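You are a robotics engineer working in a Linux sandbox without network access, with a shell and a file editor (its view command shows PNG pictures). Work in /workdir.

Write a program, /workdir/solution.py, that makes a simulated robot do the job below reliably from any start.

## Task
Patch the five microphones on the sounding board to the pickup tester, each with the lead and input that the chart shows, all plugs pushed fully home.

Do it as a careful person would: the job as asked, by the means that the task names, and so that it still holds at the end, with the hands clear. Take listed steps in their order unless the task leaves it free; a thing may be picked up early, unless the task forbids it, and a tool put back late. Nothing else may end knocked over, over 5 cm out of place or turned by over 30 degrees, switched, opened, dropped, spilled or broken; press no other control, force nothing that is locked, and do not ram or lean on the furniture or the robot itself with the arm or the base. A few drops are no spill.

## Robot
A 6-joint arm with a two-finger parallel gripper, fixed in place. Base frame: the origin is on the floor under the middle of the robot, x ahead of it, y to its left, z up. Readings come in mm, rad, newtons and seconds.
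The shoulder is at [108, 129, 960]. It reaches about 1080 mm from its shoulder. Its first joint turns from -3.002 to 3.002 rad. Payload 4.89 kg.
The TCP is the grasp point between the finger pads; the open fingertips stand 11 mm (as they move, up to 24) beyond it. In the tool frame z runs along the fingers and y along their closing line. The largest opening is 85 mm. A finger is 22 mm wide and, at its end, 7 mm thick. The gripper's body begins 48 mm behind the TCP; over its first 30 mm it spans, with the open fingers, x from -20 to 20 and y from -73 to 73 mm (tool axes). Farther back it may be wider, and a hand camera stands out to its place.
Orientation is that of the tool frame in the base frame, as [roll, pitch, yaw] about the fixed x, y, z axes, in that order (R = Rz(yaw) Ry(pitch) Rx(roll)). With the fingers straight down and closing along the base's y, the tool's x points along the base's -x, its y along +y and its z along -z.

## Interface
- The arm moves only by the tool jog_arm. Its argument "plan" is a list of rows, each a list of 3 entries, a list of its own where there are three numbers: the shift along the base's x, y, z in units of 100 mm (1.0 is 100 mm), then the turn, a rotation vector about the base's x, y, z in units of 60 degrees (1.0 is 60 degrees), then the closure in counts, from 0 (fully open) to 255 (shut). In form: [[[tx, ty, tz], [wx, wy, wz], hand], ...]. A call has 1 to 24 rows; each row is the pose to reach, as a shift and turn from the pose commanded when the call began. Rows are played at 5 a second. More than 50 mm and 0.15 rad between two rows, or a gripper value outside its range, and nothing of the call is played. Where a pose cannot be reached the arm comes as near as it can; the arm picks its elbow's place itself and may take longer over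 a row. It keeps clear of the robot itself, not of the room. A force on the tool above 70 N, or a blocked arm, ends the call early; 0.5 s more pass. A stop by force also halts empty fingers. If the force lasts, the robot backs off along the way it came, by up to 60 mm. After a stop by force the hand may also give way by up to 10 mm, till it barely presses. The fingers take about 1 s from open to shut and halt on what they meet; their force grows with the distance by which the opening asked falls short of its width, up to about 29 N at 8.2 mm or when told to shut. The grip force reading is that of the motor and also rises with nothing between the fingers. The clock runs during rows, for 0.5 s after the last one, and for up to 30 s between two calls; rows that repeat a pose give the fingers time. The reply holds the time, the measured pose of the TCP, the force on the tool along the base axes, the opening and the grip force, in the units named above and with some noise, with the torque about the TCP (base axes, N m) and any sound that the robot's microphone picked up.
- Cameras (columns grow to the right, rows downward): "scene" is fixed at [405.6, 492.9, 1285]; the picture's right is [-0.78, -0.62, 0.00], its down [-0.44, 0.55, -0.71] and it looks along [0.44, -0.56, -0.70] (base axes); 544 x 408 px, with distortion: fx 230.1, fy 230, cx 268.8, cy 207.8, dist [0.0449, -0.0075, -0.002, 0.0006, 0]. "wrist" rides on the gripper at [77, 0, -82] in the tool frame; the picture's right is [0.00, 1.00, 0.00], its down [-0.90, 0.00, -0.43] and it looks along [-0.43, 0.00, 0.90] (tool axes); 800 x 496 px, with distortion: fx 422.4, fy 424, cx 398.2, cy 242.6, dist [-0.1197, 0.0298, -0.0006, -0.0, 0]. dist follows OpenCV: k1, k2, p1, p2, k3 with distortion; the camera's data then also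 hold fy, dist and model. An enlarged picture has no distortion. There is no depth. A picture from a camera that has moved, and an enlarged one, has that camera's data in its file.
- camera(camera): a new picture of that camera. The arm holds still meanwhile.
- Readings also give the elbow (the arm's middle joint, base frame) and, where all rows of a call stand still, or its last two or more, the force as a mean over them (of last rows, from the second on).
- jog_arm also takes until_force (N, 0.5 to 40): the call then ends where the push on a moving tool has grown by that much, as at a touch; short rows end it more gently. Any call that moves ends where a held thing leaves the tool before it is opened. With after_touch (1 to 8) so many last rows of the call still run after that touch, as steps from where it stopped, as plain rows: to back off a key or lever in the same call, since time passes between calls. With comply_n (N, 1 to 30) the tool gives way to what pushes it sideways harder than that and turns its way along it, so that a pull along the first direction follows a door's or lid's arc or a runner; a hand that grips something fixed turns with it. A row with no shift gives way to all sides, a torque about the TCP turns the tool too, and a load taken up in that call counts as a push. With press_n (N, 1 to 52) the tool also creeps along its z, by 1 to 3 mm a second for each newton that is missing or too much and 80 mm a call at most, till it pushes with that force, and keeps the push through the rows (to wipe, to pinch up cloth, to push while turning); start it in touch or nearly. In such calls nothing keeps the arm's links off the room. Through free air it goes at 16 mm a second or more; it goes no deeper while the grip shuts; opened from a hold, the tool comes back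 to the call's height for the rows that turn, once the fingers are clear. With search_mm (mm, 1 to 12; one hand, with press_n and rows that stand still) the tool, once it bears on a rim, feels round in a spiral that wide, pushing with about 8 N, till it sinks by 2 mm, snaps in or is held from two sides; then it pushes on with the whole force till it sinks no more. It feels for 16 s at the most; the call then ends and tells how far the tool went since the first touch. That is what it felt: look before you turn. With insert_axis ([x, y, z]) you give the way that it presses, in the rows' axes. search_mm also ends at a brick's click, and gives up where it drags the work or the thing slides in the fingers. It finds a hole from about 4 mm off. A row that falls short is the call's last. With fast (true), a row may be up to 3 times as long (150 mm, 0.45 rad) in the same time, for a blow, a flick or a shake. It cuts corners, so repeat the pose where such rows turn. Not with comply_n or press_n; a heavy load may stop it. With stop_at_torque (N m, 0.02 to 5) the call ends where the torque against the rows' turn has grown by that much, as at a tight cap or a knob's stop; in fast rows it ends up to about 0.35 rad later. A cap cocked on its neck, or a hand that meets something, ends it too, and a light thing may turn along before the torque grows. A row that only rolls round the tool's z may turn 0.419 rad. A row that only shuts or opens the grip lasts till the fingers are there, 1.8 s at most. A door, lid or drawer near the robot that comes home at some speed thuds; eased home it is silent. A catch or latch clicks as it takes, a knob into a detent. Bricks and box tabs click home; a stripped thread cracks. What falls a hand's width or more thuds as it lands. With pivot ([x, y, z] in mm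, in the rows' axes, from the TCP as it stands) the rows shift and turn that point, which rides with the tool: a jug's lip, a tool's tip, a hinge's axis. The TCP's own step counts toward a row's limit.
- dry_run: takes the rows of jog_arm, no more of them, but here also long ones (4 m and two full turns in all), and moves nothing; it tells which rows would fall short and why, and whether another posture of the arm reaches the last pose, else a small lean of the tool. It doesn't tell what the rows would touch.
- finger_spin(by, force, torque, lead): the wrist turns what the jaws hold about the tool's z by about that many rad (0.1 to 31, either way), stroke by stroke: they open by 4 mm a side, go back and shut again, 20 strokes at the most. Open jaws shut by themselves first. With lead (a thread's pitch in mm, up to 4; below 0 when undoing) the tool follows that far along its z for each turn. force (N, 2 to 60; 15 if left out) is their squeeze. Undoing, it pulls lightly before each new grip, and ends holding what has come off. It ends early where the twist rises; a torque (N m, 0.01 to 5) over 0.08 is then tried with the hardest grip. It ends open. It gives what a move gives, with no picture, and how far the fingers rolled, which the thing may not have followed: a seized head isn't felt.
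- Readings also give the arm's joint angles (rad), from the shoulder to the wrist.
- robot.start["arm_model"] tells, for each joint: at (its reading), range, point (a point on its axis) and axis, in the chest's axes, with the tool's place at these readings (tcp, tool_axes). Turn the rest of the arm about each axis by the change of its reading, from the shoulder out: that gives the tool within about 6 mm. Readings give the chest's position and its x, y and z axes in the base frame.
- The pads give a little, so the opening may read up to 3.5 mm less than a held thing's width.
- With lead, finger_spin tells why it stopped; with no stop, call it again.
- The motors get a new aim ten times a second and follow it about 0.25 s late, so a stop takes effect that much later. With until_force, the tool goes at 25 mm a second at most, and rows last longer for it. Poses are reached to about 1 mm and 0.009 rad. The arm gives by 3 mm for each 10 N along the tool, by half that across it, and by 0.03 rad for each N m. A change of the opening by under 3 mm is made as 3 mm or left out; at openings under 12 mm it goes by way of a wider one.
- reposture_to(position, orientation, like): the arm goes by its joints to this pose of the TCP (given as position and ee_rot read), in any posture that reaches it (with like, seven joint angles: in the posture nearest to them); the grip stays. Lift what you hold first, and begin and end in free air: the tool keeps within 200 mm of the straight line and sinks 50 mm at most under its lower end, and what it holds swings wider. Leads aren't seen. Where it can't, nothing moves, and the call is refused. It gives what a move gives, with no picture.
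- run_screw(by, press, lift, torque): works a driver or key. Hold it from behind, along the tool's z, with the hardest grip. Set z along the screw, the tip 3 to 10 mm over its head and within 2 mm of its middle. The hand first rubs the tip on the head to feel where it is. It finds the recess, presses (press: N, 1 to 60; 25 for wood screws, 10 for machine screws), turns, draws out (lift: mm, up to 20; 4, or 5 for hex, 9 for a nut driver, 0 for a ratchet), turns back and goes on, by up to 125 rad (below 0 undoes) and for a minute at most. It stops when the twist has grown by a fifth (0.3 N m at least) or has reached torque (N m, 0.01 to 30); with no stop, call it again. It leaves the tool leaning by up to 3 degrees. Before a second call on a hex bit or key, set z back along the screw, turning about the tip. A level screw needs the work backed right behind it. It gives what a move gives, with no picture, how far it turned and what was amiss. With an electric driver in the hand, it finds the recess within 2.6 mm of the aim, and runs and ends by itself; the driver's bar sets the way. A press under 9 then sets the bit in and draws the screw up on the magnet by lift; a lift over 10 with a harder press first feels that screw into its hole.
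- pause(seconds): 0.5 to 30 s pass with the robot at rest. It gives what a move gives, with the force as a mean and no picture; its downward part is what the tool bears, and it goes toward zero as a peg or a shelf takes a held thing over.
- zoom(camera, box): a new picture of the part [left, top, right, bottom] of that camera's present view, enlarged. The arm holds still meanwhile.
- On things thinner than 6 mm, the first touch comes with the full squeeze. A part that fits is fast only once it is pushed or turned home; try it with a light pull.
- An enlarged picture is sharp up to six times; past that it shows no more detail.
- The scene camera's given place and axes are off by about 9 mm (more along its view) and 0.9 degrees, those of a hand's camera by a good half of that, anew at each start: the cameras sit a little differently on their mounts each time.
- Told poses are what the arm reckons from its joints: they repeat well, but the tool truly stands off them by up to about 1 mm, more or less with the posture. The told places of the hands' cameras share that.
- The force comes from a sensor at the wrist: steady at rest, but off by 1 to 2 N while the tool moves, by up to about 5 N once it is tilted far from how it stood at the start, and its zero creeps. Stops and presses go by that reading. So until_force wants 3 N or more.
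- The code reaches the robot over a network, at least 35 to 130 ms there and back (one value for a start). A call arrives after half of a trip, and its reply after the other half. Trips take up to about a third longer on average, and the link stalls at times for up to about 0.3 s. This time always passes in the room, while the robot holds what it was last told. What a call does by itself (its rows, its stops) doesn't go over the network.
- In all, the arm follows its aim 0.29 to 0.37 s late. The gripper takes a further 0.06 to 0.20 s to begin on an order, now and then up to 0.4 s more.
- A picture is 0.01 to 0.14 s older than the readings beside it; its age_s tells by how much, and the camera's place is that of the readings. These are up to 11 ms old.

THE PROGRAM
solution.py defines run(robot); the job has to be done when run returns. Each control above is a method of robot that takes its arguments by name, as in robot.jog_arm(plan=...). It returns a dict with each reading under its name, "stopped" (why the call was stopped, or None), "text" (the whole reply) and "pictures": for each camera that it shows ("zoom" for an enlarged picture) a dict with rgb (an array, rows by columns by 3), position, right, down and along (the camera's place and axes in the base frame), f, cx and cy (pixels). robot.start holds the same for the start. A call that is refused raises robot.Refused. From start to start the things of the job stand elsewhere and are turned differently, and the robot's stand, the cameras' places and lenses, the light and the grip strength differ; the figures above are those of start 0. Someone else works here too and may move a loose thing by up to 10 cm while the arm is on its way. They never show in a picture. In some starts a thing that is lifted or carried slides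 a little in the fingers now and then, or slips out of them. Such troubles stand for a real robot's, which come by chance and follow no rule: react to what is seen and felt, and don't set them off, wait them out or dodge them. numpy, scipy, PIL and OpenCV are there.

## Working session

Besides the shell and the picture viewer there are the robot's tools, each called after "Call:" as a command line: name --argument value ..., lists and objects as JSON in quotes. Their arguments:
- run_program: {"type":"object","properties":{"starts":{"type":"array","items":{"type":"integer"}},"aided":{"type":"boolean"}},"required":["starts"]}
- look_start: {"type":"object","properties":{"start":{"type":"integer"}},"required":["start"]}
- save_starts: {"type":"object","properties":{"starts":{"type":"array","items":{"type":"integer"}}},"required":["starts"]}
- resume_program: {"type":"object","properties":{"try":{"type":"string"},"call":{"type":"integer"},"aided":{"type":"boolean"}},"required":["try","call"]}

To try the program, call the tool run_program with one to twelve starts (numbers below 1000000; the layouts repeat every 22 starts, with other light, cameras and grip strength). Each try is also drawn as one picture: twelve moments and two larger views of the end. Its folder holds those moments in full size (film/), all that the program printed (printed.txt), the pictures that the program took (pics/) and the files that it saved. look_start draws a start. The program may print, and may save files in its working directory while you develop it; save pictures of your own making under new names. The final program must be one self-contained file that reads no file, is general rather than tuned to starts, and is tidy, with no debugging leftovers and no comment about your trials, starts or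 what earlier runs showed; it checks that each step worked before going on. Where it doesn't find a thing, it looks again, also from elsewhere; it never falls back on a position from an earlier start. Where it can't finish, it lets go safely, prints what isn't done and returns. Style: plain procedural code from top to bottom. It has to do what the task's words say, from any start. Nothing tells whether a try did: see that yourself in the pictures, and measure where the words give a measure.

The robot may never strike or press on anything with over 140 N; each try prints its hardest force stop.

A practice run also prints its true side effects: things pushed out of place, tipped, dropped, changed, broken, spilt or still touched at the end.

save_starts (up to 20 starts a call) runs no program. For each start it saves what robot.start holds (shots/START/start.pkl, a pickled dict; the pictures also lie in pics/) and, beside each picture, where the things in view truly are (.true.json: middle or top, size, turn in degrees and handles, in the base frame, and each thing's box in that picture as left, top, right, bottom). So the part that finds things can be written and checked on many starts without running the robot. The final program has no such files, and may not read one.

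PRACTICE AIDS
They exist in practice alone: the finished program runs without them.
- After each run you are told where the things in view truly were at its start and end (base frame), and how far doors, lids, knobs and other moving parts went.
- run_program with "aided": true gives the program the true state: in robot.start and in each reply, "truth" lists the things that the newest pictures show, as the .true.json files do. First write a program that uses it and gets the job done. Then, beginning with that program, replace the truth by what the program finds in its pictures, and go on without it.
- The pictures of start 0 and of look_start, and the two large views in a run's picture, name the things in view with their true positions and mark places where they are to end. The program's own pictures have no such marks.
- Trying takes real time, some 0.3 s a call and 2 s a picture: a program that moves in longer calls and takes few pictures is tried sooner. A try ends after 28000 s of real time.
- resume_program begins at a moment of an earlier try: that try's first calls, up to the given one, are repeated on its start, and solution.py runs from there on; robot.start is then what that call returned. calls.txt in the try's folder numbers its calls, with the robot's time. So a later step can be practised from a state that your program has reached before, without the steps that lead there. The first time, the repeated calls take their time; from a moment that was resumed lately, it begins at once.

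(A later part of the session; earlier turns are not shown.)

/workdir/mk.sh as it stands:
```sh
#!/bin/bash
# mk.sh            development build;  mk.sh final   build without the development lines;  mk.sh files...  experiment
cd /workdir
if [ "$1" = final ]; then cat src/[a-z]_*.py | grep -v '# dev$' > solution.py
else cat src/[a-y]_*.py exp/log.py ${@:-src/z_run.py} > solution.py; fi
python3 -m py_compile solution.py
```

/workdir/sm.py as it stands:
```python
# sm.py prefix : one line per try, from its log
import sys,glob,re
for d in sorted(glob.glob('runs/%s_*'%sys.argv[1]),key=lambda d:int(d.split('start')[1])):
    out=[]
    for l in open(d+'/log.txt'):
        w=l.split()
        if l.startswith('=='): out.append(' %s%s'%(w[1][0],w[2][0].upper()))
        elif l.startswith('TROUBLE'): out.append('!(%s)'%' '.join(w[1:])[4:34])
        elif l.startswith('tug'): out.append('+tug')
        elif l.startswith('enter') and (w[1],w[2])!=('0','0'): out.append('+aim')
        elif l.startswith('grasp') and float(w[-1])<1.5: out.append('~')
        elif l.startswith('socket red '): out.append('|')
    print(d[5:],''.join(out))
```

Call:
run_program --starts '[200,201,202,203,204,205,206,207,208,209,210,211]'

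```text
start 200: the program ran to its end; ended at 684 s after 346 calls; force stops 0; side effects: none; picture: runs/032_start200/film.png
truly, at the start (base frame, mm): red patch lead middle [639.0, 379.0, 743.0]; red jack plug middle [475.0, 209.0, 747.0], turned -48.0 degrees; red jack plug middle [804.0, 548.0, 747.0], turned -48.0 degrees; white patch lead middle [725.0, 344.0, 743.0]; white jack plug middle [560.0, 174.0, 747.0], turned -49.0 degrees; white jack plug middle [891.0, 513.0, 747.0], turned -48.0 degrees; green patch lead middle [638.0, 502.0, 743.0]; green jack plug middle [479.0, 329.0, 747.0], turned -44.0 degrees; green jack plug middle [792.0, 678.0, 747.0], turned -47.0 degrees; yellow patch lead middle [686.0, 366.0, 743.0]; yellow jack plug middle [529.0, 189.0, 747.0], turned -46.0 degrees; yellow jack plug middle [845.0, 542.0, 747.0], turned -46.0 degrees; blue patch lead middle [638.0, 531.0, 744.0]; blue jack plug middle [462.0, 384.0, 747.0], turned -36.0 degrees; blue jack plug middle [831.0, 660.0, 747.0], turned -48.0 degrees
truly, at the end (base frame, mm): red patch lead middle [578.0, 389.0, 761.0]; red jack plug middle [399.0, 339.0, 786.0], turned 94.0 degrees; red jack plug middle [624.0, 564.0, 786.0], turned 45.0 degrees; white patch lead middle [596.0, 369.0, 764.0]; white jack plug middle [430.0, 370.0, 786.0], turned 51.0 degrees; white jack plug middle [596.0, 536.0, 786.0], turned 45.0 degrees; green patch lead middle [640.0, 469.0, 769.0]; green jack plug middle [461.0, 401.0, 786.0], turned -158.0 degrees; green jack plug middle [709.0, 649.0, 786.0], turned 45.0 degrees; yellow patch lead middle [655.0, 428.0, 762.0]; yellow jack plug middle [492.0, 432.0, 786.0], turned 60.0 degrees; yellow jack plug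 middle [652.0, 592.0, 786.0], turned 41.0 degrees; blue patch lead middle [651.0, 453.0, 767.0]; blue jack plug middle [524.0, 463.0, 786.0], turned 45.0 degrees; blue jack plug middle [681.0, 620.0, 786.0], turned -133.0 degrees; patch chart middle [455.0, 736.0, 873.0], turned 39.0 degrees
sockets seen in 7 pictures, misfit 0.07 mm
blue lead is in the tester
blue lead is in the board
green lead is in the board
green lead is in the tester
trying again: the arm was stopped: stopped in row 2: the held thing left the tool; the commanded pose is now the measured one
red lead is in the board
red lead is in the tester
yellow lead is in the tester
yellow lead is in the board
white lead is in the board
white lead is in the tester
all five microphones are patched

start 201: the program ran to its end; ended at 622 s after 316 calls; force stops 0; side effects: none; picture: runs/032_start201/film.png
truly, at the start (base frame, mm): red patch lead middle [605.0, 353.0, 743.0]; red jack plug middle [439.0, 185.0, 747.0], turned -49.0 degrees; red jack plug middle [773.0, 520.0, 747.0], turned -49.0 degrees; white patch lead middle [710.0, 345.0, 743.0]; white jack plug middle [538.0, 182.0, 747.0], turned -51.0 degrees; white jack plug middle [882.0, 507.0, 747.0], turned -50.0 degrees; green patch lead middle [576.0, 461.0, 743.0]; green jack plug middle [409.0, 293.0, 747.0], turned -49.0 degrees; green jack plug middle [744.0, 628.0, 747.0], turned -49.0 degrees; yellow patch lead middle [655.0, 347.0, 743.0]; yellow jack plug middle [486.0, 181.0, 747.0], turned -50.0 degrees; yellow jack plug middle [825.0, 512.0, 747.0], turned -49.0 degrees; blue patch lead middle [584.0, 390.0, 743.0]; blue jack plug middle [418.0, 222.0, 747.0], turned -49.0 degrees; blue jack plug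 middle [752.0, 557.0, 747.0], turned -49.0 degrees
truly, at the end (base frame, mm): red patch lead middle [544.0, 353.0, 764.0]; red jack plug middle [364.0, 304.0, 786.0], turned -146.0 degrees; red jack plug middle [589.0, 529.0, 786.0], turned 45.0 degrees; white patch lead middle [561.0, 334.0, 766.0]; white jack plug middle [395.0, 335.0, 786.0], turned -136.0 degrees; white jack plug middle [560.0, 500.0, 786.0], turned 46.0 degrees; green patch lead middle [605.0, 435.0, 769.0]; green jack plug middle [426.0, 366.0, 786.0], turned 46.0 degrees; green jack plug middle [673.0, 613.0, 786.0], turned -133.0 degrees; yellow patch lead middle [621.0, 394.0, 762.0]; yellow jack plug middle [457.0, 397.0, 786.0], turned 46.0 degrees; yellow jack plug middle [617.0, 557.0, 786.0], turned 41.0 degrees; blue patch lead middle [616.0, 416.0, 769.0]; blue jack plug middle [488.0, 428.0, 786.0], turned 45.0 degrees; blue jack plug middle [645.0, 585.0, 786.0], turned 35.0 degrees; piezo ring middle [819.0, 715.0, 747.0], turned 45.0 degrees
sockets seen in 7 pictures, misfit 0.12 mm
green lead is in the tester
green lead is in the board
blue lead is in the tester
blue lead is in the board
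red lead is in the board
red lead is in the tester
yellow lead is in the tester
trying again: something lies in the way of the fingers
the yellow plug stands 12.2 mm out of the board
yellow lead is in the board
white lead is in the board
white lead is in the tester
all five microphones are patched

start 202: the program ran to its end; ended at 670 s after 315 calls; force stops 0; side effects: none; picture: runs/032_start202/film.png
truly, at the start (base frame, mm): red patch lead middle [603.0, 419.0, 743.0]; red jack plug middle [433.0, 254.0, 747.0], turned -50.0 degrees; red jack plug middle [774.0, 583.0, 747.0], turned -50.0 degrees; white patch lead middle [708.0, 405.0, 743.0]; white jack plug middle [539.0, 240.0, 747.0], turned -50.0 degrees; white jack plug middle [878.0, 570.0, 747.0], turned -49.0 degrees; green patch lead middle [530.0, 507.0, 743.0]; green jack plug middle [362.0, 342.0, 747.0], turned -50.0 degrees; green jack plug middle [701.0, 672.0, 747.0], turned -49.0 degrees; yellow patch lead middle [668.0, 418.0, 743.0]; yellow jack plug middle [503.0, 248.0, 747.0], turned -49.0 degrees; yellow jack plug middle [834.0, 586.0, 747.0], turned -48.0 degrees; blue patch lead middle [567.0, 460.0, 743.0]; blue jack plug middle [399.0, 294.0, 747.0], turned -50.0 degrees; blue jack plug middle [737.0, 624.0, 747.0], turned -49.0 degrees
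truly, at the end (base frame, mm): red patch lead middle [542.0, 420.0, 763.0]; red jack plug middle [364.0, 374.0, 786.0], turned 46.0 degrees; red jack plug middle [588.0, 599.0, 786.0], turned 44.0 degrees; white patch lead middle [560.0, 405.0, 763.0]; white jack plug middle [395.0, 406.0, 786.0], turned 49.0 degrees; white jack plug middle [560.0, 571.0, 786.0], turned 46.0 degrees; green patch lead middle [603.0, 507.0, 769.0]; green jack plug middle [426.0, 437.0, 786.0], turned -135.0 degrees; green jack plug middle [673.0, 684.0, 786.0], turned -135.0 degrees; yellow patch lead middle [621.0, 464.0, 763.0]; yellow jack plug middle [457.0, 468.0, 786.0], turned 45.0 degrees; yellow jack plug middle [617.0, 628.0, 786.0], turned -120.0 degrees; blue patch lead middle [650.0, 493.0, 762.0]; blue jack plug middle [488.0, 499.0, 786.0], turned 45.0 degrees; blue jack plug middle [645.0, 656.0, 786.0], turned 7.0 degrees; piezo ring middle [819.0, 786.0, 747.0], turned 45.0 degrees
sockets seen in 7 pictures, misfit 0.07 mm
green lead is in the tester
green lead is in the board
blue lead is in the tester
blue lead is in the board
red lead is in the board
red lead is in the tester
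yellow lead is in the tester
yellow lead is in the board
white lead is in the board
white lead is in the tester
all five microphones are patched

start 203: the program ran to its end; ended at 695 s after 328 calls; force stops 0; side effects: none; picture: runs/032_start203/film.png
truly, at the start (base frame, mm): red patch lead middle [649.0, 397.0, 743.0]; red jack plug middle [481.0, 230.0, 747.0], turned -50.0 degrees; red jack plug middle [818.0, 562.0, 747.0], turned -49.0 degrees; white patch lead middle [728.0, 353.0, 743.0]; white jack plug middle [556.0, 191.0, 747.0], turned -51.0 degrees; green patch lead middle [587.0, 470.0, 743.0]; green jack plug middle [416.0, 307.0, 747.0], turned -51.0 degrees; green jack plug middle [759.0, 632.0, 747.0], turned -50.0 degrees; yellow patch lead middle [687.0, 392.0, 743.0]; yellow jack plug middle [521.0, 225.0, 747.0], turned -49.0 degrees; yellow jack plug middle [856.0, 559.0, 747.0], turned -49.0 degrees; blue patch lead middle [631.0, 441.0, 743.0]; blue jack plug middle [459.0, 278.0, 747.0], turned -51.0 degrees; blue jack plug middle [804.0, 602.0, 747.0], turned -51.0 degrees
truly, at the end (base frame, mm): red patch lead middle [579.0, 387.0, 762.0]; red jack plug middle [399.0, 339.0, 786.0], turned 51.0 degrees; red jack plug middle [624.0, 564.0, 786.0], turned 45.0 degrees; white patch lead middle [596.0, 370.0, 764.0]; white jack plug middle [430.0, 370.0, 786.0], turned 86.0 degrees; white jack plug middle [596.0, 536.0, 786.0], turned 51.0 degrees; green patch lead middle [641.0, 471.0, 769.0]; green jack plug middle [461.0, 401.0, 786.0], turned 46.0 degrees; green jack plug middle [709.0, 649.0, 786.0], turned -134.0 degrees; yellow patch lead middle [652.0, 424.0, 762.0]; yellow jack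 plug middle [492.0, 432.0, 786.0], turned 45.0 degrees; yellow jack plug middle [652.0, 592.0, 786.0], turned 8.0 degrees; blue patch lead middle [654.0, 462.0, 764.0]; blue jack plug middle [524.0, 463.0, 786.0], turned 47.0 degrees; blue jack plug middle [681.0, 621.0, 786.0], turned 40.0 degrees; piezo ring middle [855.0, 750.0, 747.0], turned 45.0 degrees
sockets seen in 7 pictures, misfit 0.11 mm
green lead is in the tester
green lead is in the board
blue lead is in the tester
blue lead is in the board
red lead is in the board
red lead is in the tester
yellow lead is in the tester
yellow lead is in the board
white lead is in the board
white lead is in the tester
all five microphones are patched

start 204: the program ran to its end; ended at 751 s after 345 calls; force stops 0; side effects: none; picture: runs/032_start204/film.png
truly, at the start (base frame, mm): red patch lead middle [592.0, 412.0, 743.0]; red jack plug middle [425.0, 244.0, 747.0], turned -49.0 degrees; white patch lead middle [698.0, 399.0, 743.0]; white jack plug middle [537.0, 226.0, 747.0], turned -47.0 degrees; green patch lead middle [583.0, 519.0, 743.0]; green jack plug middle [405.0, 363.0, 747.0], turned -53.0 degrees; green jack plug middle [762.0, 674.0, 747.0], turned -53.0 degrees; yellow patch lead middle [656.0, 416.0, 743.0]; yellow jack plug middle [494.0, 244.0, 747.0], turned -48.0 degrees; blue patch lead middle [548.0, 424.0, 743.0]; blue jack plug middle [384.0, 253.0, 747.0], turned -48.0 degrees; blue jack plug middle [712.0, 594.0, 747.0], turned -48.0 degrees
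truly, at the end (base frame, mm): red patch lead middle [508.0, 383.0, 768.0]; red jack plug middle [329.0, 339.0, 786.0], turned 56.0 degrees; red jack plug middle [553.0, 564.0, 786.0], turned 44.0 degrees; white patch lead middle [525.0, 370.0, 764.0]; white jack plug middle [360.0, 370.0, 786.0], turned 109.0 degrees; white jack plug middle [525.0, 536.0, 786.0], turned 46.0 degrees; green patch lead middle [571.0, 472.0, 768.0]; green jack plug middle [391.0, 401.0, 786.0], turned -142.0 degrees; green jack plug middle [638.0, 649.0, 786.0], turned 44.0 degrees; yellow patch lead middle [560.0, 428.0, 774.0]; yellow jack plug middle [422.0, 432.0, 786.0], turned 55.0 degrees; yellow jack plug middle [582.0, 592.0, 786.0], turned -135.0 degrees; blue patch lead middle [602.0, 475.0, 762.0]; blue jack plug middle [453.0, 463.0, 786.0], turned 45.0 degrees; blue jack plug middle [610.0, 621.0, 786.0], turned 30.0 degrees; piezo ring middle [784.0, 750.0, 747.0], turned 45.0 degrees
sockets seen in 7 pictures, misfit 0.09 mm
blue lead is in the tester
blue lead is in the board
green lead is in the board
green lead is in the tester
red lead is in the board
red lead is in the tester
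yellow lead is in the board
yellow lead is in the tester
white lead is in the board
white lead is in the tester
all five microphones are patched

start 205: the program ran to its end; ended at 870 s after 401 calls; force stops 0; side effects: none; picture: runs/032_start205/film.png
truly, at the start (base frame, mm): red patch lead middle [608.0, 280.0, 743.0]; red jack plug middle [438.0, 115.0, 747.0], turned -50.0 degrees; red jack plug middle [779.0, 443.0, 747.0], turned -50.0 degrees; white patch lead middle [662.0, 215.0, 743.0]; white jack plug middle [494.0, 62.0, 747.0], turned -32.0 degrees; white jack plug middle [833.0, 372.0, 747.0], turned -39.0 degrees; green patch lead middle [541.0, 388.0, 743.0]; green jack plug middle [367.0, 227.0, 747.0], turned -52.0 degrees; yellow patch lead middle [721.0, 294.0, 744.0]; yellow jack plug middle [582.0, 106.0, 747.0], turned 152.0 degrees; yellow jack plug middle [886.0, 462.0, 747.0], turned -40.0 degrees; blue patch lead middle [583.0, 313.0, 743.0]; blue jack plug middle [420.0, 142.0, 747.0], turned -48.0 degrees; blue jack plug middle [747.0, 484.0, 747.0], turned -47.0 degrees; patch chart middle [292.0, 543.0, 873.0], turned 50.0 degrees
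truly, at the end (base frame, mm): red patch lead middle [543.0, 277.0, 772.0]; red jack plug middle [364.0, 233.0, 786.0], turned -136.0 degrees; red jack plug middle [589.0, 458.0, 786.0], turned 46.0 degrees; white patch lead middle [560.0, 264.0, 762.0]; white jack plug middle [395.0, 264.0, 786.0], turned 75.0 degrees; white jack plug middle [560.0, 430.0, 786.0], turned 44.0 degrees; green patch lead middle [601.0, 367.0, 765.0]; green jack plug middle [426.0, 295.0, 786.0], turned -136.0 degrees; green jack plug middle [673.0, 543.0, 786.0], turned -135.0 degrees; yellow patch lead middle [601.0, 390.0, 770.0]; yellow jack plug middle [457.0, 326.0, 786.0], turned 46.0 degrees; yellow jack plug middle [617.0, 486.0, 786.0], turned 21.0 degrees; blue patch lead middle [650.0, 352.0, 761.0]; blue jack plug middle [488.0, 358.0, 786.0], turned 46.0 degrees; blue jack plug middle [645.0, 515.0, 786.0], turned 34.0 degrees; piezo ring middle [819.0, 644.0, 747.0], turned 45.0 degrees
sockets seen in 6 pictures, misfit 0.06 mm
green lead is in the tester
green lead is in the board
blue lead is in the tester
blue lead is in the board
yellow lead is in the board
trying again: the plug does not lie straight in the fingers
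yellow lead is in the tester
white lead is in the board
white lead is in the tester
red lead is in the board
red lead is in the tester
all five microphones are patched

start 206: the program ran to its end; ended at 680 s after 316 calls; force stops 0; side effects: none; picture: runs/032_start206/film.png
truly, at the start (base frame, mm): red patch lead middle [697.0, 362.0, 743.0]; red jack plug middle [530.0, 194.0, 747.0], turned -49.0 degrees; red jack plug middle [865.0, 528.0, 747.0], turned -49.0 degrees; white patch lead middle [752.0, 314.0, 743.0]; white jack plug middle [591.0, 141.0, 747.0], turned -47.0 degrees; white jack plug middle [915.0, 485.0, 747.0], turned -47.0 degrees; green patch lead middle [603.0, 407.0, 743.0]; green jack plug middle [447.0, 229.0, 747.0], turned -46.0 degrees; green jack plug middle [760.0, 583.0, 747.0], turned -45.0 degrees; yellow patch lead middle [716.0, 337.0, 743.0]; yellow jack plug middle [550.0, 169.0, 747.0], turned -49.0 degrees; yellow jack plug middle [884.0, 504.0, 747.0], turned -49.0 degrees; blue patch lead middle [664.0, 397.0, 743.0]; blue jack plug middle [505.0, 222.0, 747.0], turned -47.0 degrees; blue jack plug middle [824.0, 571.0, 747.0], turned -46.0 degrees
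truly, at the end (base frame, mm): red patch lead middle [614.0, 348.0, 769.0]; red jack plug middle [435.0, 304.0, 786.0], turned -147.0 degrees; red jack plug middle [659.0, 529.0, 786.0], turned 45.0 degrees; white patch lead middle [631.0, 335.0, 765.0]; white jack plug middle [466.0, 335.0, 786.0], turned -145.0 degrees; white jack plug middle [631.0, 500.0, 786.0], turned 48.0 degrees; green patch lead middle [675.0, 436.0, 770.0]; green jack plug middle [497.0, 366.0, 786.0], turned -139.0 degrees; green jack plug middle [744.0, 614.0, 786.0], turned -135.0 degrees; yellow patch lead middle [691.0, 393.0, 764.0]; yellow jack plug middle [528.0, 397.0, 786.0], turned 104.0 degrees; yellow jack plug middle [688.0, 557.0, 786.0], turned -180.0 degrees; blue patch lead middle [721.0, 423.0, 761.0]; blue jack plug middle [559.0, 428.0, 786.0], turned 45.0 degrees; blue jack plug middle [716.0, 585.0, 786.0], turned -3.0 degrees; piezo ring middle [890.0, 715.0, 747.0], turned 45.0 degrees
sockets seen in 7 pictures, misfit 0.12 mm
green lead is in the tester
green lead is in the board
blue lead is in the tester
blue lead is in the board
red lead is in the board
red lead is in the tester
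yellow lead is in the board
yellow lead is in the tester
white lead is in the board
white lead is in the tester
all five microphones are patched

start 207: the program ran to its end; ended at 592 s after 291 calls; force stops 0; side effects: none; picture: runs/032_start207/film.png
truly, at the start (base frame, mm): red patch lead middle [620.0, 428.0, 743.0]; red jack plug middle [451.0, 262.0, 747.0], turned -50.0 degrees; red jack plug middle [790.0, 592.0, 747.0], turned -49.0 degrees; white patch lead middle [716.0, 395.0, 743.0]; white jack plug middle [551.0, 225.0, 747.0], turned -49.0 degrees; white jack plug middle [883.0, 563.0, 747.0], turned -48.0 degrees; green patch lead middle [564.0, 524.0, 743.0]; green jack plug middle [385.0, 369.0, 747.0], turned -53.0 degrees; green jack plug middle [744.0, 678.0, 747.0], turned -53.0 degrees; yellow patch lead middle [671.0, 410.0, 743.0]; yellow jack plug middle [501.0, 245.0, 747.0], turned -50.0 degrees; yellow jack plug middle [842.0, 573.0, 747.0], turned -50.0 degrees; blue patch lead middle [593.0, 460.0, 743.0]; blue jack plug middle [427.0, 292.0, 747.0], turned -49.0 degrees; blue jack plug middle [761.0, 627.0, 747.0], turned -49.0 degrees; patch chart middle [350.0, 721.0, 873.0], turned 52.0 degrees
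truly, at the end (base frame, mm): red patch lead middle [543.0, 425.0, 761.0]; red jack plug middle [364.0, 374.0, 786.0], turned 56.0 degrees; red jack plug middle [589.0, 599.0, 786.0], turned 45.0 degrees; white patch lead middle [560.0, 405.0, 762.0]; white jack plug middle [395.0, 406.0, 786.0], turned 87.0 degrees; white jack plug middle [560.0, 571.0, 786.0], turned 45.0 degrees; green patch lead middle [605.0, 506.0, 770.0]; green jack plug middle [426.0, 437.0, 786.0], turned 46.0 degrees; green jack plug middle [673.0, 684.0, 786.0], turned -135.0 degrees; yellow patch lead middle [621.0, 465.0, 763.0]; yellow jack plug middle [457.0, 468.0, 786.0], turned 45.0 degrees; yellow jack plug middle [617.0, 628.0, 786.0], turned 44.0 degrees; blue patch lead middle [616.0, 488.0, 766.0]; blue jack plug middle [488.0, 499.0, 786.0], turned 45.0 degrees; blue jack plug middle [645.0, 656.0, 786.0], turned -91.0 degrees; piezo ring middle [819.0, 786.0, 747.0], turned 45.0 degrees
sockets seen in 7 pictures, misfit 0.07 mm
green lead is in the tester
green lead is in the board
blue lead is in the tester
blue lead is in the board
white lead is in the board
white lead is in the tester
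red lead is in the board
red lead is in the tester
yellow lead is in the tester
yellow lead is in the board
all five microphones are patched

start 208: the program ran to its end; ended at 659 s after 310 calls; force stops 0; side effects: none; picture: runs/032_start208/film.png
truly, at the start (base frame, mm): red patch lead middle [577.0, 312.0, 743.0]; red jack plug middle [410.0, 145.0, 747.0], turned -49.0 degrees; red jack plug middle [745.0, 479.0, 747.0], turned -49.0 degrees; white patch lead middle [636.0, 276.0, 743.0]; white jack plug middle [470.0, 108.0, 747.0], turned -49.0 degrees; white jack plug middle [804.0, 442.0, 747.0], turned -49.0 degrees; green patch lead middle [539.0, 414.0, 743.0]; green jack plug middle [385.0, 235.0, 747.0], turned -45.0 degrees; green jack plug middle [695.0, 593.0, 747.0], turned -45.0 degrees; yellow patch lead middle [610.0, 302.0, 743.0]; yellow jack plug middle [444.0, 134.0, 747.0], turned -49.0 degrees; yellow jack plug middle [778.0, 469.0, 747.0], turned -49.0 degrees; blue patch lead middle [552.0, 352.0, 743.0]; blue jack plug middle [389.0, 180.0, 747.0], turned -48.0 degrees; blue jack plug middle [716.0, 521.0, 747.0], turned -48.0 degrees
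truly, at the end (base frame, mm): red patch lead middle [508.0, 318.0, 762.0]; red jack plug middle [328.0, 268.0, 786.0], turned 50.0 degrees; red jack plug middle [553.0, 493.0, 786.0], turned 44.0 degrees; white patch lead middle [525.0, 299.0, 764.0]; white jack plug middle [359.0, 299.0, 786.0], turned 53.0 degrees; white jack plug middle [525.0, 465.0, 786.0], turned 44.0 degrees; green patch lead middle [568.0, 401.0, 767.0]; green jack plug middle [391.0, 331.0, 786.0], turned 46.0 degrees; green jack plug middle [638.0, 578.0, 786.0], turned -134.0 degrees; yellow patch lead middle [586.0, 358.0, 763.0]; yellow jack plug middle [422.0, 362.0, 786.0], turned 46.0 degrees; yellow jack plug middle [581.0, 522.0, 786.0], turned 44.0 degrees; blue patch lead middle [581.0, 382.0, 766.0]; blue jack plug middle [453.0, 393.0, 786.0], turned 45.0 degrees; blue jack plug middle [610.0, 550.0, 786.0], turned 37.0 degrees; piezo ring middle [784.0, 680.0, 747.0], turned 45.0 degrees
sockets seen in 6 pictures, misfit 0.06 mm
green lead is in the tester
green lead is in the board
blue lead is in the tester
blue lead is in the board
red lead is in the board
red lead is in the tester
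yellow lead is in the tester
yellow lead is in the board
white lead is in the board
white lead is in the tester
all five microphones are patched

start 209: the program ran to its end; ended at 671 s after 331 calls; force stops 0; side effects: none; picture: runs/032_start209/film.png
truly, at the start (base frame, mm): red patch lead middle [544.0, 354.0, 743.0]; red jack plug middle [377.0, 187.0, 747.0], turned -49.0 degrees; red jack plug middle [713.0, 519.0, 747.0], turned -49.0 degrees; white patch lead middle [599.0, 310.0, 743.0]; white jack plug middle [436.0, 138.0, 747.0], turned -48.0 degrees; white jack plug middle [763.0, 480.0, 747.0], turned -47.0 degrees; green patch lead middle [518.0, 480.0, 743.0]; green jack plug middle [376.0, 291.0, 747.0], turned -41.0 degrees; green jack plug middle [662.0, 668.0, 747.0], turned -41.0 degrees; yellow patch lead middle [567.0, 331.0, 743.0]; yellow jack plug middle [398.0, 165.0, 747.0], turned -50.0 degrees; yellow jack plug middle [736.0, 496.0, 747.0], turned -49.0 degrees; blue patch lead middle [550.0, 425.0, 743.0]; blue jack plug middle [392.0, 249.0, 747.0], turned -46.0 degrees; blue jack plug middle [710.0, 599.0, 747.0], turned -46.0 degrees
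truly, at the end (base frame, mm): red patch lead middle [473.0, 348.0, 770.0]; red jack plug middle [293.0, 304.0, 786.0], turned 74.0 degrees; red jack plug middle [518.0, 529.0, 786.0], turned 45.0 degrees; white patch lead middle [490.0, 334.0, 765.0]; white jack plug middle [324.0, 335.0, 786.0], turned 70.0 degrees; white jack plug middle [490.0, 500.0, 786.0], turned 45.0 degrees; green patch lead middle [534.0, 434.0, 770.0]; green jack plug middle [355.0, 366.0, 786.0], turned 55.0 degrees; green jack plug middle [603.0, 613.0, 786.0], turned 45.0 degrees; yellow patch lead middle [549.0, 391.0, 765.0]; yellow jack plug middle [386.0, 397.0, 786.0], turned 57.0 degrees; yellow jack plug middle [546.0, 557.0, 786.0], turned 45.0 degrees; blue patch lead middle [579.0, 422.0, 762.0]; blue jack plug middle [418.0, 428.0, 786.0], turned 45.0 degrees; blue jack plug middle [575.0, 585.0, 786.0], turned 27.0 degrees; piezo ring middle [749.0, 715.0, 747.0], turned 45.0 degrees
sockets seen in 5 pictures, misfit 0.04 mm
green lead is in the board
green lead is in the tester
blue lead is in the tester
blue lead is in the board
trying again: something lies in the way of the fingers
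red lead is in the board
red lead is in the tester
yellow lead is in the board
yellow lead is in the tester
white lead is in the board
white lead is in the tester
all five microphones are patched

start 210: the program ran to its end; ended at 675 s after 338 calls; force stops 0; side effects: none; picture: runs/032_start210/film.png
truly, at the start (base frame, mm): red patch lead middle [775.0, 382.0, 743.0]; red jack plug middle [609.0, 214.0, 747.0], turned -49.0 degrees; red jack plug middle [942.0, 549.0, 747.0], turned -49.0 degrees; white patch lead middle [773.0, 271.0, 743.0]; white jack plug middle [608.0, 102.0, 747.0], turned -49.0 degrees; white jack plug middle [940.0, 439.0, 747.0], turned -48.0 degrees; green patch lead middle [684.0, 438.0, 743.0]; green jack plug middle [534.0, 255.0, 747.0], turned -44.0 degrees; yellow patch lead middle [728.0, 286.0, 743.0]; yellow jack plug middle [559.0, 120.0, 747.0], turned -50.0 degrees; yellow jack plug middle [899.0, 449.0, 747.0], turned -50.0 degrees; blue patch lead middle [685.0, 348.0, 743.0]; blue jack plug middle [522.0, 177.0, 747.0], turned -48.0 degrees; blue jack plug middle [849.0, 518.0, 747.0], turned -48.0 degrees; patch chart middle [485.0, 593.0, 873.0], turned 49.0 degrees
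truly, at the end (base frame, mm): red patch lead middle [649.0, 319.0, 761.0]; red jack plug middle [470.0, 269.0, 786.0], turned 48.0 degrees; red jack plug middle [695.0, 493.0, 786.0], turned 45.0 degrees; white patch lead middle [666.0, 300.0, 763.0]; white jack plug middle [501.0, 300.0, 786.0], turned 141.0 degrees; white jack plug middle [666.0, 465.0, 786.0], turned 49.0 degrees; green patch lead middle [710.0, 399.0, 769.0]; green jack plug middle [532.0, 331.0, 786.0], turned -144.0 degrees; green jack plug middle [779.0, 578.0, 786.0], turned 45.0 degrees; yellow patch lead middle [726.0, 358.0, 762.0]; yellow jack plug middle [563.0, 362.0, 786.0], turned -138.0 degrees; yellow jack plug middle [723.0, 522.0, 786.0], turned 46.0 degrees; blue patch lead middle [721.0, 382.0, 765.0]; blue jack plug middle [594.0, 393.0, 786.0], turned 45.0 degrees; blue jack plug middle [751.0, 550.0, 786.0], turned 22.0 degrees; patch chart middle [485.0, 593.0, 873.0], turned 49.0 degrees
sockets seen in 7 pictures, misfit 0.11 mm
green lead is in the board
green lead is in the tester
blue lead is in the tester
blue lead is in the board
red lead is in the board
red lead is in the tester
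yellow lead is in the board
trying again: something lies in the way of the fingers
yellow lead is in the tester
white lead is in the board
trying again: the arm was stopped: stopped in row 2: the held thing left the tool; the commanded pose is now the measured one
white lead is in the tester
all five microphones are patched

start 211: the program ran to its end; ended at 601 s after 296 calls; force stops 0; side effects: none; picture: runs/032_start211/film.png
truly, at the start (base frame, mm): red patch lead middle [640.0, 448.0, 743.0]; red jack plug middle [472.0, 282.0, 747.0], turned -50.0 degrees; white patch lead middle [661.0, 366.0, 743.0]; white jack plug middle [502.0, 191.0, 747.0], turned -47.0 degrees; green patch lead middle [574.0, 523.0, 743.0]; green jack plug middle [414.0, 349.0, 747.0], turned -47.0 degrees; yellow patch lead middle [646.0, 408.0, 743.0]; yellow jack plug middle [479.0, 240.0, 747.0], turned -49.0 degrees; yellow jack plug middle [814.0, 575.0, 747.0], turned -49.0 degrees; blue patch lead middle [585.0, 464.0, 743.0]; blue jack plug middle [417.0, 298.0, 747.0], turned -50.0 degrees; blue jack plug middle [754.0, 629.0, 747.0], turned -49.0 degrees
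truly, at the end (base frame, mm): red patch lead middle [543.0, 425.0, 761.0]; red jack plug middle [364.0, 374.0, 786.0], turned 139.0 degrees; red jack plug middle [589.0, 599.0, 786.0], turned 45.0 degrees; white patch lead middle [561.0, 405.0, 764.0]; white jack plug middle [395.0, 406.0, 786.0], turned -133.0 degrees; white jack plug middle [560.0, 571.0, 786.0], turned 46.0 degrees; green patch lead middle [604.0, 507.0, 770.0]; green jack plug middle [426.0, 437.0, 786.0], turned 49.0 degrees; green jack plug middle [673.0, 684.0, 786.0], turned -135.0 degrees; yellow patch lead middle [620.0, 464.0, 763.0]; yellow jack plug middle [457.0, 468.0, 786.0], turned 57.0 degrees; yellow jack plug middle [617.0, 628.0, 786.0], turned 47.0 degrees; blue patch lead middle [615.0, 488.0, 765.0]; blue jack plug middle [488.0, 499.0, 786.0], turned 45.0 degrees; blue jack plug middle [645.0, 656.0, 786.0], turned 40.0 degrees; piezo ring middle [820.0, 786.0, 747.0], turned 45.0 degrees
sockets seen in 7 pictures, misfit 0.08 mm
green lead is in the tester
green lead is in the board
blue lead is in the tester
blue lead is in the board
red lead is in the board
red lead is in the tester
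yellow lead is in the board
yellow lead is in the tester
white lead is in the board
white lead is in the tester
all five microphones are patched
```

```bash
cd /workdir; python3 sm.py 032; for s in 200 201 205 209 210; do echo "--- $s"; grep -B7 -A4 TROUBLE runs/032_start$s/log.txt | cut -c1-170 | grep -v "^hides\|push"; done
```

```text
032_start200  bB bT bB|| bB+tug bB gB gT~ rB!(arm was stopped: stopped in ro) rB rT yT yB wB wT||
032_start201  gT gB bT bB rB rT yT yB!(thing lies in the way of the f) yB| wB wT||
032_start202  gT~ gB~ bT bB rB rT rT+tug rT yT yB wB wT||
032_start203  gT gB bT bB bB+tug bB rB rT yT yB yB+tug yB wB wT||
032_start204  bT bB bB+tug bB gB gT rB rT yT yB yT yT+tug yT wB wT||
032_start205  gT~ gB bT bB yB yT yT+tug yT!(plug does not lie straight in ) yT wB wT rB rT|| rT+tug rT rT+tug rT||
032_start206  gT~ gB bT bB bB+tug bB rB rT yT yB yT wB wT||
032_start207  gT gB bT bB wB wT rB rT yT yB||
032_start208  gT gB bT bB rB rT yT yB yB+tug yB wB wT||
032_start209  gB gT gT+tug gT bT bB rB!(thing lies in the way of the f) rB rT yT yB yT~ wB wT||
032_start210  gB gT bT bB rB rT yT yB yT!(thing lies in the way of the f) yT wB wT!(arm was stopped: stopped in ro) wT||
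032_start211  gT~ gB bT bB rB rT yT yB yT wB wT||
--- 200
seen w(-213,-237) y(-224,-204) r(200,-164) r(-249,-152) y(223,-179) w(238,-232)
== red board 0 333.3
grasp (0, 10, 0, 49) 50.0 3.7
down 0.3 [-0.1, 0.6, 1.4]
width 13.6
TROUBLE the arm was stopped: stopped in row 2: the held thing left the tool; the commanded pose is now the measured one
seen w(-213,-237) y(-224,-204) r(191,-167) r(-258,-139) y(223,-179) w(238,-232)
== red board 1 363.1
grasp (0, 10, 0, 49) 50.0 3.7
--- 201
seen w(-174,-215) y(-239,-183) w(276,-229)
== yellow board 0 415.0
grasp (0, 10, 0, 43) 20.0 3.7
down 11.9 [0.0, -1.0, 2.0]
down 11.7 [0.1, -1.0, 2.8]
TROUBLE something lies in the way of the fingers
seen y(-231,-207) w(277,-234) w(-174,-215)
== yellow board 1 439.0
grasp (0, 10, 0, 43) 50.0 3.7
--- 205
== yellow tester 0 382.3
grasp (0, 0, 10, 52) 20.0 3.5
down -0.1 [-0.2, 0.0, 0.7]
width 13.6
held [3.0, 5.6, 6.2, 5.8] [4.2, 12.2, 11.4, 7.9] tip [-0.3, -0.1, -7.4] misfit 1.6
rest [152.8, -158.7]
down -0.1 [-0.3, 0.3, 0.9]
TROUBLE the plug does not lie straight in the fingers
seen w(-239,-215) y(152,-167) r(-242,-141) w(196,-242) r(208,-111) w(160,-259)
== yellow tester 1 463.3
grasp (0, 10, 0, 49) 50.0 3.7
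--- 209
seen w(-227,-224) r(209,-160) r(-221,-93) y(-234,-181) w(222,-214) y(215,-195)
== red board 0 308.7
grasp (0, 10, 0, 49) 50.0 3.7
down 9.9 [-0.6, 1.5, -0.1]
down 9.8 [-0.6, 1.5, 0.3]
TROUBLE something lies in the way of the fingers
seen r(-202,-53) w(-226,-224) y(-234,-181) r(209,-159) w(222,-214) y(215,-195)
== red board 1 331.4
grasp (0, 10, 0, 49) 30.0 3.7
--- 210
seen w(-232,-224) y(284,-115)
== yellow tester 0 441.8
grasp (0, 25, 0, 46) 50.0 1.5
down 10.4 [-0.1, 0.2, 2.1]
down 10.4 [0.1, 0.2, 2.0]
TROUBLE something lies in the way of the fingers
seen w(-232,-223) y(281,-77) w(221,-222)
== yellow tester 1 468.4
grasp (0, 25, 0, 46) 40.0 1.5
--
seen w(168,-255)
== white tester 0 582.8
grasp (0, 10, 0, 49) 50.0 3.7
down -0.2 [-0.3, -0.1, 0.4]
width 13.6
TROUBLE the arm was stopped: stopped in row 2: the held thing left the tool; the commanded pose is now the measured one
seen w(157,-265)
== white tester 1 611.7
grasp (0, 10, 0, 49) 50.0 3.7
```

```bash
cd /workdir && cat src/b_dev.py src/e_chart.py; ./mk.sh final; wc solution.py; awk 'length>125{print FILENAME": "FNR": "length}' solution.py | wc -l; awk 'length>130{print FNR": "$0}' solution.py; python3 - <<'EOF'
import ast,collections,builtins
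t=ast.parse(open('/workdir/solution.py').read())
used=collections.Counter(n.id for n in ast.walk(t) if isinstance(n,ast.Name) and isinstance(n.ctx,ast.Load))
top=set()
for n in t.body:
    if isinstance(n,(ast.FunctionDef,ast.ClassDef)): top.add(n.name)
    elif isinstance(n,ast.Assign): top|={x.id for tg in n.targets for x in ast.walk(tg) if isinstance(x,ast.Name)}
    elif isinstance(n,(ast.Import,ast.ImportFrom)): top|={a.asname or a.name for a in n.names}
print('unused top',[x for x in top if not used[x]])
for f in t.body:
    if isinstance(f,ast.FunctionDef):
        st={n.id for n in ast.walk(f) if isinstance(n,ast.Name) and isinstance(n.ctx,ast.Store)}|{n.arg for n in ast.walk(f) if isinstance(n,ast.arg)}|{n.name for n in ast.walk(f) if isinstance(n,(ast.FunctionDef,ast.ExceptHandler)) and n is not f and n.name}
        ld={n.id for n in ast.walk(f) if isinstance(n,ast.Name) and isinstance(n.ctx,ast.Load)}
        if st-ld-{'_'}: print('unused in',f.name,st-ld-{'_'})
        if ld-st-top-set(dir(builtins)): print('UNDEFINED in',f.name,ld-st-top-set(dir(builtins)))
        if st&top: print('shadows',f.name,st&top)
EOF
```

```text
# -------------------------------------------------- the board and the tester

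def sockets(name, pose):
    """The five sockets of a device whose pose is its middle socket and the way in."""
    return pose[:3] + np.outer(np.arange(-2, 3) * DEVICES[name]["pitch"], np.cross(level(pose[3]), UP))


def label_scores(view, name, middle, azimuth, half, step):
    """How well the device's row of five labels fits around each point of a level grid."""
    device, inward = DEVICES[name], level(azimuth)
    points = grid(middle, np.cross(inward, UP), -inward, half + 2.5 * device["pitch"], half + 15, step)
    image = device["ink"] * sample(view, points).min(axis=2)
    image += np.indices(image.shape).sum(axis=0) % 2 * 6.0
    seen = in_picture(view, points)
    size = 2 * round(10.5 / step) + 1
    total = 0
    for i, character in enumerate(device["labels"]):
        template = ndimage.gaussian_filter(glyph(character, LABEL_HEIGHT / step, size), 0.8 / step)
        total = total + np.roll(match(image, template) * seen, round((2 - i) * device["pitch"] / step), axis=1)
    return total / 5, points


def find_device(view, name, middle):
    """Rough pose of a device from its labels, or None. The middle is a point on the bench."""
    device = DEVICES[name]
    rise = (SOCKET_HEIGHT + device["top"]) * UP

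    def best(around, azimuths, half, step):
        found = []
        for azimuth in azimuths:
            score, points = label_scores(view, name, around, azimuth, half, step)
            found.append((score.max(), azimuth, points.reshape(-1, 3)[score.argmax()]))
        return max(found, key=lambda entry: entry[0])

    facing = azimuth_of(view["axes"][:, 2])
    _, azimuth, point = best(middle + rise, facing + np.arange(-60, 61, 2) * DEG, 300, 2.0)
    score, azimuth, point = best(point, azimuth + np.arange(-2, 2.1, 0.5) * DEG, 8, 1.0)
    if score < 0.5:
        return None
    return np.append(point - device["top"] * UP - device["back"] * level(azimuth), azimuth)


def socket_template(name, step):
    """A hexagonal nut round a dark hole: dark on a microphone, bright on the tester."""
    x, y, _ = np.moveaxis(grid(np.zeros(3), np.eye(3)[0], np.eye(3)[1], 9.5, 9.5, step), -1, 0)
    radius = np.hypot(x, y)
    across = np.maximum(abs(x), 0.5 * abs(x) + 0.866 * abs(y))
    face, nut, rim, hole = (1.0, 0.2, 0.9, 0.1) if name == "board" else (0.35, 1.0, 1.0, 0.1)
    shade = np.select([radius < 3.8, radius < 4.4, across < 6.6], [hole, rim, nut], face)
    return ndimage.gaussian_filter(shade, 0.4 / step).astype(np.float32)


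def spot_sockets(view, name, pose, slack):
    """Pixels of the sockets that show clearly, by their index. The row is found first, then each socket."""
    step, right = 0.25, np.cross(level(pose[3]), UP)
    template = socket_template(name, step)
    scores = [match(sample(view, grid(socket, right, -UP, 9.5 + slack, 9.5 + slack, step))[..., :2].mean(axis=2), template)
              for socket in sockets(name, pose)]
    row = ndimage.gaussian_filter(sum(ndimage.maximum_filter(score, 40) for score in scores), 6)
    near = ndimage.maximum_filter(row == row.max(), 80)
    found = {}
    for index, socket in enumerate(sockets(name, pose)):
        score, shift = peak(scores[index] * near)
        spot = socket + step * (shift[0] * right - shift[1] * UP)
        if score > 0.7 and in_picture(view, grid(spot, right, UP, 9, 9, 9)).all():
            found[index] = project(view, spot)
    return found


def white_balance(views, pose):
    """Gains for red, green and blue that make the microphones' labels white."""
    device, inward = DEVICES["board"], level(pose[3])
    labels = [grid(socket + device["top"] * UP + device["back"] * inward, np.cross(inward, UP), inward, 10, 10, 1.0)
              for socket in sockets("board", pose)]
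    colours = np.vstack([sample(view, label)[in_picture(view, label)] for view in views for label in labels])
    colours = colours[(colours.max(axis=1) > 90) & (colours.max(axis=1) < 240)]
    white = np.median(colours / colours.max(axis=1, keepdims=True), axis=0) if len(colours) > 100 else np.ones(3)
    return white.max() / white


def calibrate(sightings, poses, correction):
    """Fit the camera's mounting error and both devices' poses to all socket sightings."""
    guess = np.concatenate([correction, poses["board"], poses["tester"]])

    def errors(x):
        result = [x[:3] / 5.0, x[3:6] / 0.01, (x[6:] - guess[6:]) / np.tile([20, 20, 5, 0.05], 2), [(x[8] - x[12]) / 0.3]]
        for view, name, found in sightings:
            points = sockets(name, x[6:10] if name == "board" else x[10:14])[list(found)]
            view = corrected(view, x[:6])
            scale = np.linalg.norm(points - view["place"], axis=1, keepdims=True) / view["focal"][0]
            result.append(((project(view, points) - np.array(list(found.values()))) * scale / 0.3).ravel())
        return np.concatenate(result)

    fit = least_squares(errors, guess, loss="soft_l1", x_scale="jac")
    return dict(board=fit.x[6:10], tester=fit.x[10:14]), fit.x[:6], 0.3 * np.sqrt(np.mean(fit.fun[15:] ** 2))


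# ------------------------------------------------------------------ the chart

def hue_fit(rgb):
    """For each lead colour, how nearly (0 to 1) the pixels have it. A burnt-out yellow looks paler than it is."""
    hsv = cv2.cvtColor(np.float32(rgb).reshape(1, -1, 3) / 255, cv2.COLOR_RGB2HSV)[0]
    burnt_out = np.reshape(rgb, (-1, 3))[:, :2].min(axis=1) > 235
    hue, saturation = hsv[:, 0], hsv[:, 1] + np.where(burnt_out, np.clip(4 * (hsv[:, 1] - 0.17), 0, 0.3), 0)
    fits = [np.clip(1.6 - abs((hue - middle + 180) % 360 - 180) / spread, 0, 1) * np.clip((saturation - least) / 0.12, 0, 1)
            for middle, spread, least in HUES.values()]
    fits.append(np.clip((0.30 - saturation) / 0.12, 0, 1))
    return np.stack(fits, -1).reshape(*np.shape(rgb)[:-1], len(COLOURS))


def find_column(image, characters):
    """The characters of an evenly spaced column, top first, with their pixels; None if there is none."""
    scores = np.array([np.max([match(image, ndimage.gaussian_filter(glyph(character, height, height + 7 | 1), 1))
                               for height in (16, 18, 20, 23, 26, 30)], axis=0) for character in characters])
    best = scores.max(axis=0)
    spots = np.argwhere((best == ndimage.maximum_filter(best, 15)) & (best > 0.6))
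    scores = ndimage.maximum_filter(scores, (1, 11, 5))
    found = []
    for top, bottom in itertools.combinations(spots, 2):
        drop, drift = bottom - top
        if 90 < drop < 260 and abs(drift) < 0.5 * drop:
            places = np.linspace(top, bottom, len(characters)).round().astype(int)
            table = scores[:, places[:, 0], places[:, 1]].T
            rows, order = linear_sum_assignment(table, maximize=True)
            if table[rows, order].min() > 0.6 and np.array_equal(order, table.argmax(axis=1)):
                found.append((table[rows, order].sum(), [characters[i] for i in order], places))
    return max(found, key=lambda entry: entry[0])[1:] if found else None


def parse_chart(view, middle, azimuth):
    """For each lead colour the index of its socket on each device, or None. The chart stands near the middle."""
    back = level(azimuth)
    image = sample(view, grid(middle, np.cross(back, UP), -np.cos(CHART_LEAN) * UP - np.sin(CHART_LEAN) * back, 400, 220, 1.2))
    columns = [find_column(device["ink"] * image.min(axis=2), device["labels"]) for device in DEVICES.values()]
    if any(column is None for column in columns):
        return None
    (letters, starts), (digits, ends) = columns
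    bars = np.linspace(starts, ends, 40)[10:30].round().astype(int)
    colours = np.median(image[bars[..., 0], bars[..., 1]], axis=0)
    paper = colours[colours.min(axis=1).argmax()]
    fits = hue_fit(colours / paper * 200)
    rows, order = linear_sum_assignment(fits, maximize=True)
    if fits[rows, order].min() < 0.5:
        return None
    return {COLOURS[order[row]]: dict(board=DEVICES["board"]["labels"].index(letters[row]),
                                      tester=DEVICES["tester"]["labels"].index(digits[row])) for row in rows}


def read_chart(rig):
    for right, inward in CHART_SPOTS:
        middle = bench_point(rig, right, inward, 130)
        swing_round(rig, tool_axes(facing(rig) + np.pi))
        rise_to(rig, bench_point(rig, 0, 0, 200)[2])
        if any(aim_at(rig, middle, tool_axes(facing(rig) + (180 + swing) * DEG, -40 * DEG), distance, 9 * DEG)
               for swing, distance in itertools.product((0, -10, -20, -30), (560, 510, 460))):
            view = snap(rig)
            for azimuth in facing(rig) + CHART_TURNS:
                chart = parse_chart(view, middle, azimuth)
                if chart:
                    return chart
    raise Trouble("the chart could not be read")


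 1480  9531 73452 solution.py
6
unused top []
shadows find_device {'facing'}
shadows plug_surface {'lift'}
shadows trace_cord {'run'}
shadows plan_tug {'run', 'lift'}
```

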